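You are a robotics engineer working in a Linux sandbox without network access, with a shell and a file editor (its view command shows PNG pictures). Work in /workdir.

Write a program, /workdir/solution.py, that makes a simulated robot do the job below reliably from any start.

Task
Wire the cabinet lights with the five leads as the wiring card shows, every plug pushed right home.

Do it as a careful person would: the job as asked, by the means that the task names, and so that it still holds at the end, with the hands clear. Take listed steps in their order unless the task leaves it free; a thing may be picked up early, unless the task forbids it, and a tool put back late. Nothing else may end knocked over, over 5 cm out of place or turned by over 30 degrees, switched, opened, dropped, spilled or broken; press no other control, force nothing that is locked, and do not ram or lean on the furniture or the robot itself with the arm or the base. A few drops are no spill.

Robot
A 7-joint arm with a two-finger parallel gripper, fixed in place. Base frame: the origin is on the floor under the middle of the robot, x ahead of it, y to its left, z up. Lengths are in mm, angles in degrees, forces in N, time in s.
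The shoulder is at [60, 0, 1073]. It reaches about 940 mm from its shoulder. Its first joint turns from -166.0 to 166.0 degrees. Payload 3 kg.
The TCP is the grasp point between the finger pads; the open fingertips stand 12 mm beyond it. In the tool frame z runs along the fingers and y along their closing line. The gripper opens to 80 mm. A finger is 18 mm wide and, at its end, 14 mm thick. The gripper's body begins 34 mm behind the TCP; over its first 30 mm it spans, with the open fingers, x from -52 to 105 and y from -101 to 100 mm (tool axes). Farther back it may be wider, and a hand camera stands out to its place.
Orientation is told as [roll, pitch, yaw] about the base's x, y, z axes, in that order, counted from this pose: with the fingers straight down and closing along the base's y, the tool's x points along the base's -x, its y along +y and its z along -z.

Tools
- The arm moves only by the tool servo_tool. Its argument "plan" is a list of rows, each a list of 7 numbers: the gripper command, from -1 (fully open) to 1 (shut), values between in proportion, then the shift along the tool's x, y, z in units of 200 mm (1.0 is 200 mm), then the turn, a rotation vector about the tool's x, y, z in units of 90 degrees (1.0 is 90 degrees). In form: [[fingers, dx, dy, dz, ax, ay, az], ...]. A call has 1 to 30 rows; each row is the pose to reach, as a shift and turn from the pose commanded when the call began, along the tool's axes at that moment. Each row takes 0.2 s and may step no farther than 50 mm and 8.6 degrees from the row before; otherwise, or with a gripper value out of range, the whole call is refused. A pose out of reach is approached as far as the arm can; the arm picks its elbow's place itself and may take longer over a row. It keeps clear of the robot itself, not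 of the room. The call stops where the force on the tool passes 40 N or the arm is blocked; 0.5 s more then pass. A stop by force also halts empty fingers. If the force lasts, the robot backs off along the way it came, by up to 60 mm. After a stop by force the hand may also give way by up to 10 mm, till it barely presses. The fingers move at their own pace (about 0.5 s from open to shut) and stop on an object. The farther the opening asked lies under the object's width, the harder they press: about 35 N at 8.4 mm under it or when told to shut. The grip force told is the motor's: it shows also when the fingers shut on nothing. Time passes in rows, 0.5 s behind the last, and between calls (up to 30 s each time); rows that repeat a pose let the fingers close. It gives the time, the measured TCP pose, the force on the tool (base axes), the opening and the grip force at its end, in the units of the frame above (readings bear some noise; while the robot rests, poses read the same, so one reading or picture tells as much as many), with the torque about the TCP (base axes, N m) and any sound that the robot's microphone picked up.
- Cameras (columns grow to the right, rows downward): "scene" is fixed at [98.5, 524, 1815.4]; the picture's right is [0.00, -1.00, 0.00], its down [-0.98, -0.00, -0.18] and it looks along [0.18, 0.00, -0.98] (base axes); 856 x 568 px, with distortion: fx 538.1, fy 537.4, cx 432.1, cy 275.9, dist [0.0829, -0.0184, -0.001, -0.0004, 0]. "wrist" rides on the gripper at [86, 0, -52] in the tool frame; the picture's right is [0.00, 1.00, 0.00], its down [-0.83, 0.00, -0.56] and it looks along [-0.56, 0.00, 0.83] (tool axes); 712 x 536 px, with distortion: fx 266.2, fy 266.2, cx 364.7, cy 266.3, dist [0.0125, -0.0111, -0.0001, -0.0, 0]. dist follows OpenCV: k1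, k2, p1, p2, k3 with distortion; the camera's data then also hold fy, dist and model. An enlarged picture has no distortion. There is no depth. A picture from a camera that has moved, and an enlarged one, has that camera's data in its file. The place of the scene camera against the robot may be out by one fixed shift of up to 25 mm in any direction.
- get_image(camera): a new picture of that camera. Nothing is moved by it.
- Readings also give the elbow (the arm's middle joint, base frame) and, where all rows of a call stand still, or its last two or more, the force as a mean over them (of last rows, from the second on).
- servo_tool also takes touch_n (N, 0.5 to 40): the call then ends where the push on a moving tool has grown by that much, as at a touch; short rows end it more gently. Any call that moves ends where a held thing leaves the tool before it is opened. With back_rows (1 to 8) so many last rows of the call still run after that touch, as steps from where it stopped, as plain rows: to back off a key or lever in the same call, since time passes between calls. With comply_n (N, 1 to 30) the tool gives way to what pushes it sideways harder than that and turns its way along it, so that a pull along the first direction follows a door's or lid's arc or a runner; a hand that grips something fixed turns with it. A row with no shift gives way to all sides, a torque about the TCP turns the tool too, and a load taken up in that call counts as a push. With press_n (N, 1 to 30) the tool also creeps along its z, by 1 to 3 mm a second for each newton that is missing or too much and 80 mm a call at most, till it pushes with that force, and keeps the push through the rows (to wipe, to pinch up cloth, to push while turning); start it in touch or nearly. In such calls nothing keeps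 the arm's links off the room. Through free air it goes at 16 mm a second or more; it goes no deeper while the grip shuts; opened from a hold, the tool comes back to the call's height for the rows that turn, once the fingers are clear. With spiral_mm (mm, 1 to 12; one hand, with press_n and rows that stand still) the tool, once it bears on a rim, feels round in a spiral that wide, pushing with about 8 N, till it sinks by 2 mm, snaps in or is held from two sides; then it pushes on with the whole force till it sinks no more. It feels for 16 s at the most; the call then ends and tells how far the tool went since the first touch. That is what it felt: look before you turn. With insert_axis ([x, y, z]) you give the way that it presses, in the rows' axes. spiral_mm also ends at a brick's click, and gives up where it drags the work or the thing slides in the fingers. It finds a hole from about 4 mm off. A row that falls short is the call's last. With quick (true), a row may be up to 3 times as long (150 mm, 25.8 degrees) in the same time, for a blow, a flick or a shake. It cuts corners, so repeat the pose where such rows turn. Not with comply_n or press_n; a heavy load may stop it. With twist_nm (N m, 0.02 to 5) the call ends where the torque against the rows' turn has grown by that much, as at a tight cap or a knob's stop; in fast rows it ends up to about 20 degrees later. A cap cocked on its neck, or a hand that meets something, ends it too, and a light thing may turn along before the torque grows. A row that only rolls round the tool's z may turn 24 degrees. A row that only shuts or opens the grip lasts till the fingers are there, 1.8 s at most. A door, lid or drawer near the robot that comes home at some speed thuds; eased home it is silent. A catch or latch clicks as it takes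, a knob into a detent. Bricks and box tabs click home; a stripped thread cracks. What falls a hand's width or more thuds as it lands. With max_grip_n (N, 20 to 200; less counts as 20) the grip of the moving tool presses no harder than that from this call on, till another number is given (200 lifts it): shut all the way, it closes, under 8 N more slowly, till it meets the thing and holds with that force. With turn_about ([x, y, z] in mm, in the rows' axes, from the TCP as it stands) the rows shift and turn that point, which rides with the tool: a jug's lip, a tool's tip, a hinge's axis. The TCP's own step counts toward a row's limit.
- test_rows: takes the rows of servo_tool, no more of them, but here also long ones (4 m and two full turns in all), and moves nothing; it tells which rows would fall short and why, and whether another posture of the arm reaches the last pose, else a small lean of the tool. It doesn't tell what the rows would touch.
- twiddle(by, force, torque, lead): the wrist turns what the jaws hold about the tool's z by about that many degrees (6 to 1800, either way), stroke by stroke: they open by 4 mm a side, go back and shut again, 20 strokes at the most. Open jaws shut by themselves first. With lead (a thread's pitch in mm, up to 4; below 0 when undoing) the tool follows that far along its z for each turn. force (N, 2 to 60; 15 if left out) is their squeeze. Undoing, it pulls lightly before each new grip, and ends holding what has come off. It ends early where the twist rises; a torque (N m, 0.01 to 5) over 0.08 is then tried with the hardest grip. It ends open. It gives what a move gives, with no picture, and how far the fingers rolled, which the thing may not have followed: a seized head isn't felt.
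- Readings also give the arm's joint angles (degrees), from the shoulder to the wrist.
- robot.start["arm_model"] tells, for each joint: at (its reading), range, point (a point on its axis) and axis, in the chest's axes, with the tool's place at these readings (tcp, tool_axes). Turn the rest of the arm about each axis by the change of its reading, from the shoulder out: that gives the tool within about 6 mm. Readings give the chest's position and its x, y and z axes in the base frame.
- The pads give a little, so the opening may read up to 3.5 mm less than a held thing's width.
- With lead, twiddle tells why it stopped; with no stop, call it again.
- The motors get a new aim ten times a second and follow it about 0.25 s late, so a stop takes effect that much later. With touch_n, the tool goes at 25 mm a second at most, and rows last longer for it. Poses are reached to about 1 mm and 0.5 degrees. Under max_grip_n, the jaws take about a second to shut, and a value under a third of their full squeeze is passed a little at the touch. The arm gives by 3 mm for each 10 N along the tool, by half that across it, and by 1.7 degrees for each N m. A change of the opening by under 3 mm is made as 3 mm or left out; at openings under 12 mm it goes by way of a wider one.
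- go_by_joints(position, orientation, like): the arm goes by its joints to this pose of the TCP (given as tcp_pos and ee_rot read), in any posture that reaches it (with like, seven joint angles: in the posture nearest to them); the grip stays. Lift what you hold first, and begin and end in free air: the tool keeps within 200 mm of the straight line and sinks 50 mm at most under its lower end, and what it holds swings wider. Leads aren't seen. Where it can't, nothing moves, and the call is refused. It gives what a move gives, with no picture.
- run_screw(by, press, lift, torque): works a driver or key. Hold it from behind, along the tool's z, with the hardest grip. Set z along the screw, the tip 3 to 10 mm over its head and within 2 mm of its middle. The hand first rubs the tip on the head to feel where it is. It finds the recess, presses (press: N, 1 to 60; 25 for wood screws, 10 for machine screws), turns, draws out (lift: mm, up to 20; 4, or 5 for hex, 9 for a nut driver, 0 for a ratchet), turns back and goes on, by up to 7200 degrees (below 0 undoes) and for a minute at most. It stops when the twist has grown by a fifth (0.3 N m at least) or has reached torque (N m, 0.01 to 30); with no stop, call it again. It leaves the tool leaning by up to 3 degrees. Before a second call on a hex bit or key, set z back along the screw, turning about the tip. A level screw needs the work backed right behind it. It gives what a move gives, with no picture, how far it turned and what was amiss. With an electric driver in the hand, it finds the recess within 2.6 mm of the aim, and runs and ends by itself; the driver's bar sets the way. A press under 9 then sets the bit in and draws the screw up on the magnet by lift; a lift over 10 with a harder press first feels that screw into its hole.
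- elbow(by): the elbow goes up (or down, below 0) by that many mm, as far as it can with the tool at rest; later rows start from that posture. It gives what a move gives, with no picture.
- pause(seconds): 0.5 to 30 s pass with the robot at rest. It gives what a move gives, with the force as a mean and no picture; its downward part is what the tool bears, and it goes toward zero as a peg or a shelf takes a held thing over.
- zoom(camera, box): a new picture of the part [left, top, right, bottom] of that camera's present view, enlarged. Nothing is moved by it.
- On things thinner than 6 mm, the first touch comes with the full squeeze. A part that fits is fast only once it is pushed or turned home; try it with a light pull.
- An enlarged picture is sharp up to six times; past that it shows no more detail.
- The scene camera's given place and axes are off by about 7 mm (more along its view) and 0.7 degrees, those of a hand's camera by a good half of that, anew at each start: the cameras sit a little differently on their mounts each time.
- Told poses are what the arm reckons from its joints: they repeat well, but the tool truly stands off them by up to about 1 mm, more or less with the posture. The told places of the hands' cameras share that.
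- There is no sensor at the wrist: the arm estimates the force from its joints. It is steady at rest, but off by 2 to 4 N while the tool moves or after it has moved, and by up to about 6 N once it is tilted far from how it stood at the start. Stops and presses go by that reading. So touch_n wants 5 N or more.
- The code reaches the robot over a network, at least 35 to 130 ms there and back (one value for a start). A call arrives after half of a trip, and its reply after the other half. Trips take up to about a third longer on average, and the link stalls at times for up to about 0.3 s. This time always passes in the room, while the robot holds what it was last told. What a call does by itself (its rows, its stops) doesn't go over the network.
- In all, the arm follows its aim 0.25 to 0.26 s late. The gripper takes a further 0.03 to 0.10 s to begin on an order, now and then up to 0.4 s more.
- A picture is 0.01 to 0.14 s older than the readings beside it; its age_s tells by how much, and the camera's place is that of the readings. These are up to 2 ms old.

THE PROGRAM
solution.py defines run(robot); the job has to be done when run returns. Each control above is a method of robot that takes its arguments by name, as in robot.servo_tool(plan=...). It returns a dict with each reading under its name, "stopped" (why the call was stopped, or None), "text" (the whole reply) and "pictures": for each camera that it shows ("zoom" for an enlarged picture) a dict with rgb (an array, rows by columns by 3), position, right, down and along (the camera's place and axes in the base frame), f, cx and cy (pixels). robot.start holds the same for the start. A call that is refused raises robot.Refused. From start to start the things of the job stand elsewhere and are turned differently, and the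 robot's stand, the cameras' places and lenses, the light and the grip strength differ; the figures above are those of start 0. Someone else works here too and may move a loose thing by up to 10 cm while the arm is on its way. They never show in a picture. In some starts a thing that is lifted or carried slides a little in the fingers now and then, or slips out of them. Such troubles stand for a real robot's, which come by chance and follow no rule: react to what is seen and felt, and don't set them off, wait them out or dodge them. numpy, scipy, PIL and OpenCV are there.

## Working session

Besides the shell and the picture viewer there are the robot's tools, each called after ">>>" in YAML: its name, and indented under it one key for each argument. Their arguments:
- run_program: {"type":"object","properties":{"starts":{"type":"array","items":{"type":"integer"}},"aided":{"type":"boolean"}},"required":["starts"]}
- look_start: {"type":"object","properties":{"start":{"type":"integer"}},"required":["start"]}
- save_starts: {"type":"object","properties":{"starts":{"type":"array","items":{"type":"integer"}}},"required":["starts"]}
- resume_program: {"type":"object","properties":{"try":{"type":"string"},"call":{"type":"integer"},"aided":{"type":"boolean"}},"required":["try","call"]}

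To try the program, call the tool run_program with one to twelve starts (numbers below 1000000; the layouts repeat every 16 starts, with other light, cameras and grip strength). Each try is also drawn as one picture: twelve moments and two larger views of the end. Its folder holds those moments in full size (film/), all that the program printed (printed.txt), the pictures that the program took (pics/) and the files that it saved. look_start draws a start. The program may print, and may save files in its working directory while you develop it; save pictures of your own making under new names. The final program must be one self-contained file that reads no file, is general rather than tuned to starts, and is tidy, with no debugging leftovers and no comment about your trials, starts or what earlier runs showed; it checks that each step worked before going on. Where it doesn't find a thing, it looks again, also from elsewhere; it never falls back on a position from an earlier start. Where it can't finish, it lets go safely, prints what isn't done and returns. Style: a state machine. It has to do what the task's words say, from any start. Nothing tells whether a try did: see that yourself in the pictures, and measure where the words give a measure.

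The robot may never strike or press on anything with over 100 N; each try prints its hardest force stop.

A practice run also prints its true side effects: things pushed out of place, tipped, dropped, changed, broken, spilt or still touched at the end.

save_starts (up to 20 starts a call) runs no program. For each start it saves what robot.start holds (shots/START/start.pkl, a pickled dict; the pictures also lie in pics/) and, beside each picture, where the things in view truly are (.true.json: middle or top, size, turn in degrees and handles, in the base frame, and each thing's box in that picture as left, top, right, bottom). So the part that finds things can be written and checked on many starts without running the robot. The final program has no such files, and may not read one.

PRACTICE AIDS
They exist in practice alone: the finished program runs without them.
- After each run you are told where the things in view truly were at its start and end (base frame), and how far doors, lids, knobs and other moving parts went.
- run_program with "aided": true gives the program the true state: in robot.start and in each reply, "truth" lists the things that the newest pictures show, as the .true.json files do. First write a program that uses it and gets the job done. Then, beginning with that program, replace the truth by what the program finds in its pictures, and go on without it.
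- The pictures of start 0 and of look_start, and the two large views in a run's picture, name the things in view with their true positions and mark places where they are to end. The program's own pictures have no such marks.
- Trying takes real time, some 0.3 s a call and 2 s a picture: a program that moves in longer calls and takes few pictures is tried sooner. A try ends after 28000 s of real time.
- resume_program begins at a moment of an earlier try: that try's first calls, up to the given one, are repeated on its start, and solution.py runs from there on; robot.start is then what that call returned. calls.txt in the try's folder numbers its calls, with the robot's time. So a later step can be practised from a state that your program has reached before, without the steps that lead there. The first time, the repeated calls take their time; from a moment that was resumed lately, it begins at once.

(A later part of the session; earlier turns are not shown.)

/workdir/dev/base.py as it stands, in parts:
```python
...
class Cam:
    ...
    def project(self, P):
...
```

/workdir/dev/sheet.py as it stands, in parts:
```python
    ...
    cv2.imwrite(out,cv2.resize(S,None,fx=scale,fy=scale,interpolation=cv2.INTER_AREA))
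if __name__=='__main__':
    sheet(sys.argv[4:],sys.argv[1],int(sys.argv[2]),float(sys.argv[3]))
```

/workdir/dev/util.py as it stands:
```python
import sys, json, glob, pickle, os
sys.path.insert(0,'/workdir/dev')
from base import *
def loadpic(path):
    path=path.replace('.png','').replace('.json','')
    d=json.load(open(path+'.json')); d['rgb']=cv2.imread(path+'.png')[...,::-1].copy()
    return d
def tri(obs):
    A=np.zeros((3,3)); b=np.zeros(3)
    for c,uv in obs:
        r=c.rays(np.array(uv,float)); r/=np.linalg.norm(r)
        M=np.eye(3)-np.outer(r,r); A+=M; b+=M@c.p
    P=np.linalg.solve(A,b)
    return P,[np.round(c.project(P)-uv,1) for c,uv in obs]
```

View /workdir/dev/a.png

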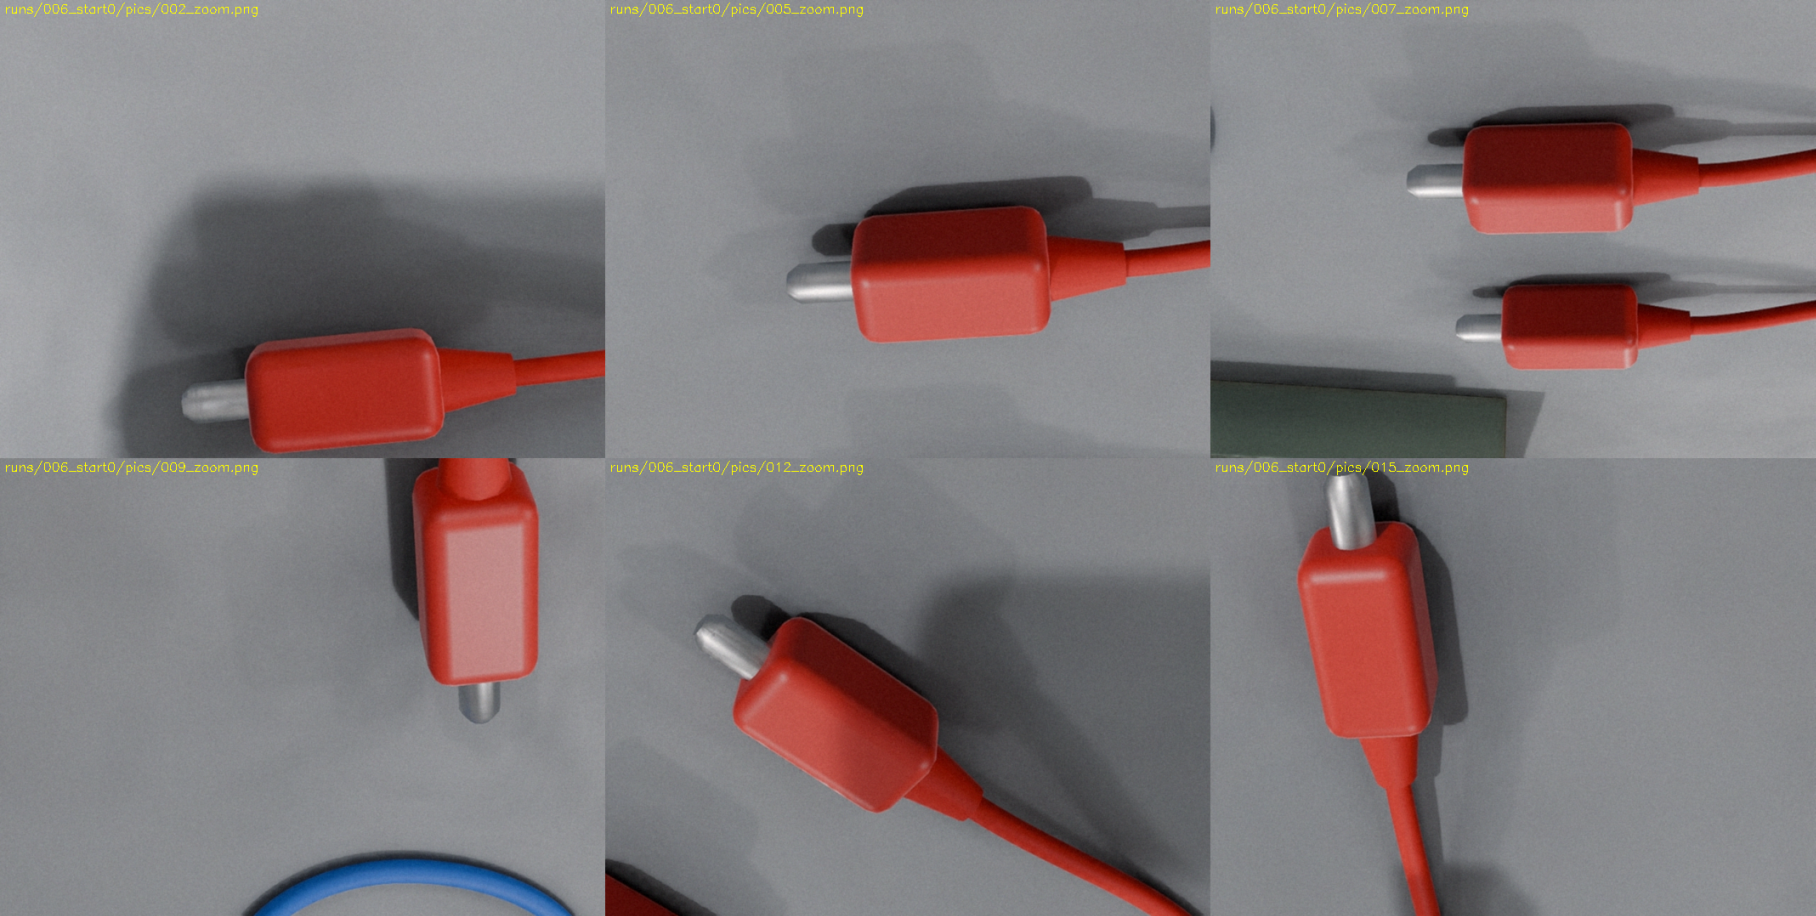

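View /workdir/dev/b.png

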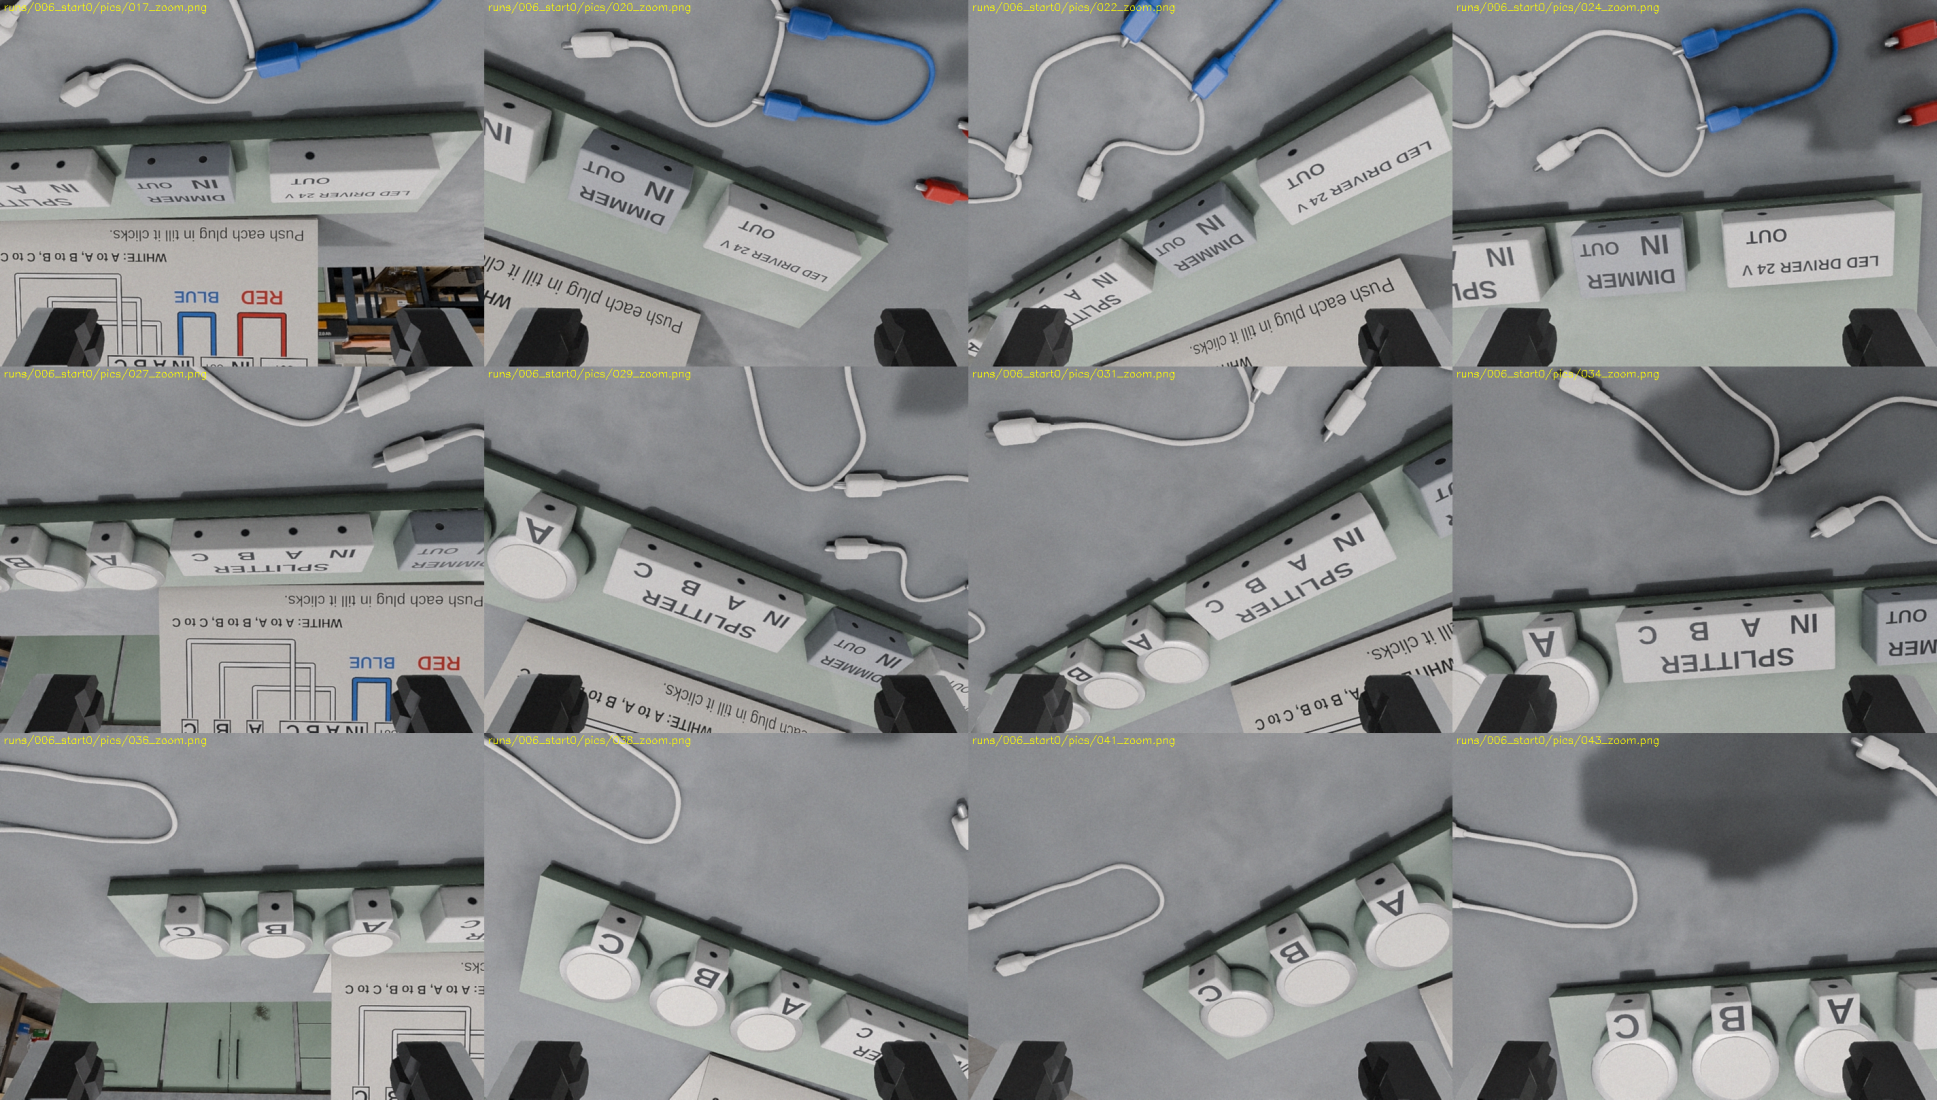

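```bash
cd /workdir/dev; cat > t3.py <<'E'
from util import *
from scipy.optimize import least_squares
from scipy import ndimage as ndi
US=np.array([0,80,120,193,231,269,307,385,465,545.])
def board(b):
    n=np.array([math.cos(b[3]),math.sin(b[3]),0]); u=np.array([n[1],-n[0],0]); return np.array(b[:3]),u,n
def corr(pic,h):
    c=Cam(pic); c.p=c.p+c.R.T@h[:3]; c.R=Rot.from_rotvec(h[3:]).as_matrix()@c.R; return c
def hole(c,P,u,rad=6):
    s=0.25; g=np.arange(-rad-8,rad+8.01,s)
    pts=P+g[None,:,None]*u+g[:,None,None]*np.array([0,0,1.])
    uv=c.project(pts).astype(np.float32)
    H,W=c.rgb.shape[:2]
    if uv[...,0].min()<0 or uv[...,1].min()<0 or uv[...,0].max()>W-1 or uv[...,1].max()>H-1: return
    im=np.log(cv2.remap(c.rgb.astype(np.float32).mean(2),uv[...,0],uv[...,1],cv2.INTER_LINEAR)+8)
    k=np.arange(-7,7.01,s); X,Y=np.meshgrid(k,k); r=np.hypot(X,Y)
    f=lambda m: cv2.filter2D(im,-1,(m/m.sum()).astype(np.float32))
    inner=f((r<2.9)*1.); A=np.arctan2(Y,X)
    ring=np.array([f(((r>4)&(r<6.5)&(np.cos(A-a)>0.7))*1.) for a in np.arange(4)*np.pi/2])
    resp=ring.mean(0)-inner; worst=ring.min(0)-inner
    resp2=np.where(np.hypot(*np.meshgrid(g,g))<rad,resp,-9)
    i,j=np.unravel_index(resp2.argmax(),resp.shape)
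    if worst[i,j]<0.3: return
    dj=(resp[i,j-1]-resp[i,j+1])/2/(resp[i,j-1]-2*resp[i,j]+resp[i,j+1]); di=(resp[i-1,j]-resp[i+1,j])/2/(resp[i-1,j]-2*resp[i,j]+resp[i+1,j])
    return c.project(P+(g[j]+dj*s)*u+np.array([0,0,g[i]+di*s])),worst[i,j]
if __name__=='__main__':
    pics=[loadpic(p) for p in sorted(glob.glob('/workdir/runs/006_start0/pics/*zoom.png'))[6:]]+[loadpic(f'/workdir/runs/003_start0/pics/{k:03d}_wrist') for k in (3,6,10,13,16)]
    x=np.r_[273.5,691.5,773.3,math.radians(45.2),np.zeros(6),np.zeros(9)]
    for it in range(2):
        O,u,n=board(x); obs=[]
        for i,p in enumerate(pics):
            c=corr(p,x[4:10])
            for k in range(10):
                P=O+u*US[k]; v=c.p-P
                if -v@n/np.linalg.norm(v)<0.45: continue
                r=hole(c,P,u)
                if r: obs.append((i,k,r[0],r[1]))
        def res(x):
            O,u,n=board(x); C=[corr(p,x[4:10]) for p in pics]; U=US+np.r_[0,x[10:]]
            return np.concatenate([(C[i].project(O+u*U[k])-uv)*((O+u*U[k]-C[i].p)@C[i].R[2])/C[i].K[0,0] for i,k,uv,w in obs]+[x[10:]*0.01])
        r=least_squares(res,x,loss='soft_l1',f_scale=0.4); x=r.x
        print(len(obs),x[:3].round(2),np.degrees(x[3]),x[4:7].round(2),np.degrees(x[7:10]).round(2),x[10:].round(2),np.std(r.fun))
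    E=r.fun[:-9].reshape(-1,2)
    for i in range(len(pics)): print(i,[(k,e.round(1).tolist()) for (j,k,_,w),e in zip(obs,E) if j==i])
    np.save('x0.npy',x)
    O,u,n=board(x); B=np.array([u,n,[0,0,1]])
    C={os.path.basename(p)[:3]:corr(loadpic(p),x[4:10]) for p in sorted(glob.glob('/workdir/runs/006_start0/pics/*zoom.png'))}
    # face plane and top plane views
    def ortho(c,o,a,b,ra,rb,s):
        A,Bb=np.meshgrid(np.arange(*ra,s),np.arange(*rb,s)); uv=c.project(o+A[...,None]*a+Bb[...,None]*b).astype(np.float32)
        im=cv2.remap(c.rgb,uv[...,0],uv[...,1],cv2.INTER_LINEAR)
        for t in range(int(np.ceil(ra[0]/20))*20,ra[1],20): cv2.putText(im,str(t),(int((t-ra[0])/s)-8,10),0,.35,(255,255,0),1); cv2.line(im,(int((t-ra[0])/s),12),(int((t-ra[0])/s),18),(255,255,0))
        for t in range(int(np.ceil(rb[0]/10))*10,rb[1],10): cv2.putText(im,str(-t),(12,int((t-rb[0])/s)+3),0,.35,(255,255,0),1); cv2.line(im,(0,int((t-rb[0])/s)),(10,int((t-rb[0])/s)),(255,255,0))
        return im
    Z=np.array([0,0,1.])
    rows=[ortho(C[k],O,u,-Z,(a,a+360),(-40,40),.25) for k,a in (('017',-130),('027',100),('036',280))]
    rows+=[ortho(C[k],O-15*Z,u,-n,(a,a+360),(-150,25),.25) for k,a in (('020',-150),('038',280))]
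    cv2.imwrite('a.png',np.vstack(rows)[...,::-1])
E
python3 t3.py
```

```text
65 [273.21 689.2  772.63] 44.97616202671837 [-0.11 -1.37 -0.02] [-0.07  0.37  0.03] [0.21 0.26 0.43 0.44 0.38 0.33 0.4  0.49 0.43] 0.35344034219542614
65 [273.21 689.2  772.63] 44.97621406121869 [-0.11 -1.37 -0.01] [-0.07  0.37  0.03] [0.2  0.26 0.43 0.44 0.38 0.34 0.4  0.48 0.42] 0.3533371211054779
0 [(0, [0.0, 0.0]), (1, [-0.1, -0.0]), (2, [-0.1, 0.0]), (3, [-0.1, -0.0])]
1 [(0, [-0.2, 0.1]), (1, [-0.4, 0.0]), (2, [-0.4, 0.0])]
2 [(0, [0.1, -0.2]), (1, [-0.0, -0.1]), (2, [-0.0, -0.2])]
3 []
4 [(2, [0.1, -0.2]), (3, [-0.1, -0.1]), (4, [-0.1, -0.1]), (5, [0.0, -0.1]), (6, [0.1, -0.0]), (7, [0.1, -0.0])]
5 [(1, [-0.1, 0.3]), (2, [-0.3, 0.2]), (3, [-0.4, 0.1]), (4, [-0.4, 0.1]), (5, [-0.3, 0.1]), (6, [-0.2, 0.1]), (7, [-0.1, 0.1])]
6 [(3, [-0.4, 0.5]), (4, [-0.3, 0.4]), (5, [-0.2, 0.4]), (6, [-0.2, 0.4]), (7, [-0.2, 0.4])]
7 []
8 [(7, [-0.2, 0.1]), (8, [-0.4, 0.1]), (9, [-0.4, 0.1])]
9 [(4, [0.1, -0.2]), (5, [0.1, -0.2]), (6, [0.1, -0.3]), (7, [-0.1, -0.4]), (8, [-0.2, -0.4]), (9, [-0.1, -0.4])]
10 [(7, [-0.2, -0.0]), (8, [-0.2, -0.0]), (9, [-0.2, -0.0])]
11 []
12 [(0, [0.1, 0.1]), (2, [-0.1, 0.2]), (3, [0.1, -0.1])]
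13 [(0, [-0.2, -0.7]), (1, [-0.0, -0.6]), (2, [-0.0, -0.6]), (4, [-0.0, -0.3]), (5, [0.1, -0.3]), (6, [0.2, -0.2])]
14 [(1, [1.4, 0.2]), (2, [0.9, -0.1]), (3, [0.6, 0.0]), (4, [0.5, -0.0]), (5, [0.6, -0.1]), (6, [0.2, 0.0]), (7, [0.9, -0.3]), (8, [1.1, -0.3])]
15 [(3, [0.7, 0.4]), (4, [0.5, 0.4]), (5, [-0.0, 0.3]), (7, [-0.0, 0.1]), (9, [0.3, -0.3])]
16 [(7, [1.5, 0.6]), (8, [1.0, 0.5]), (9, [0.7, 0.5])]
```

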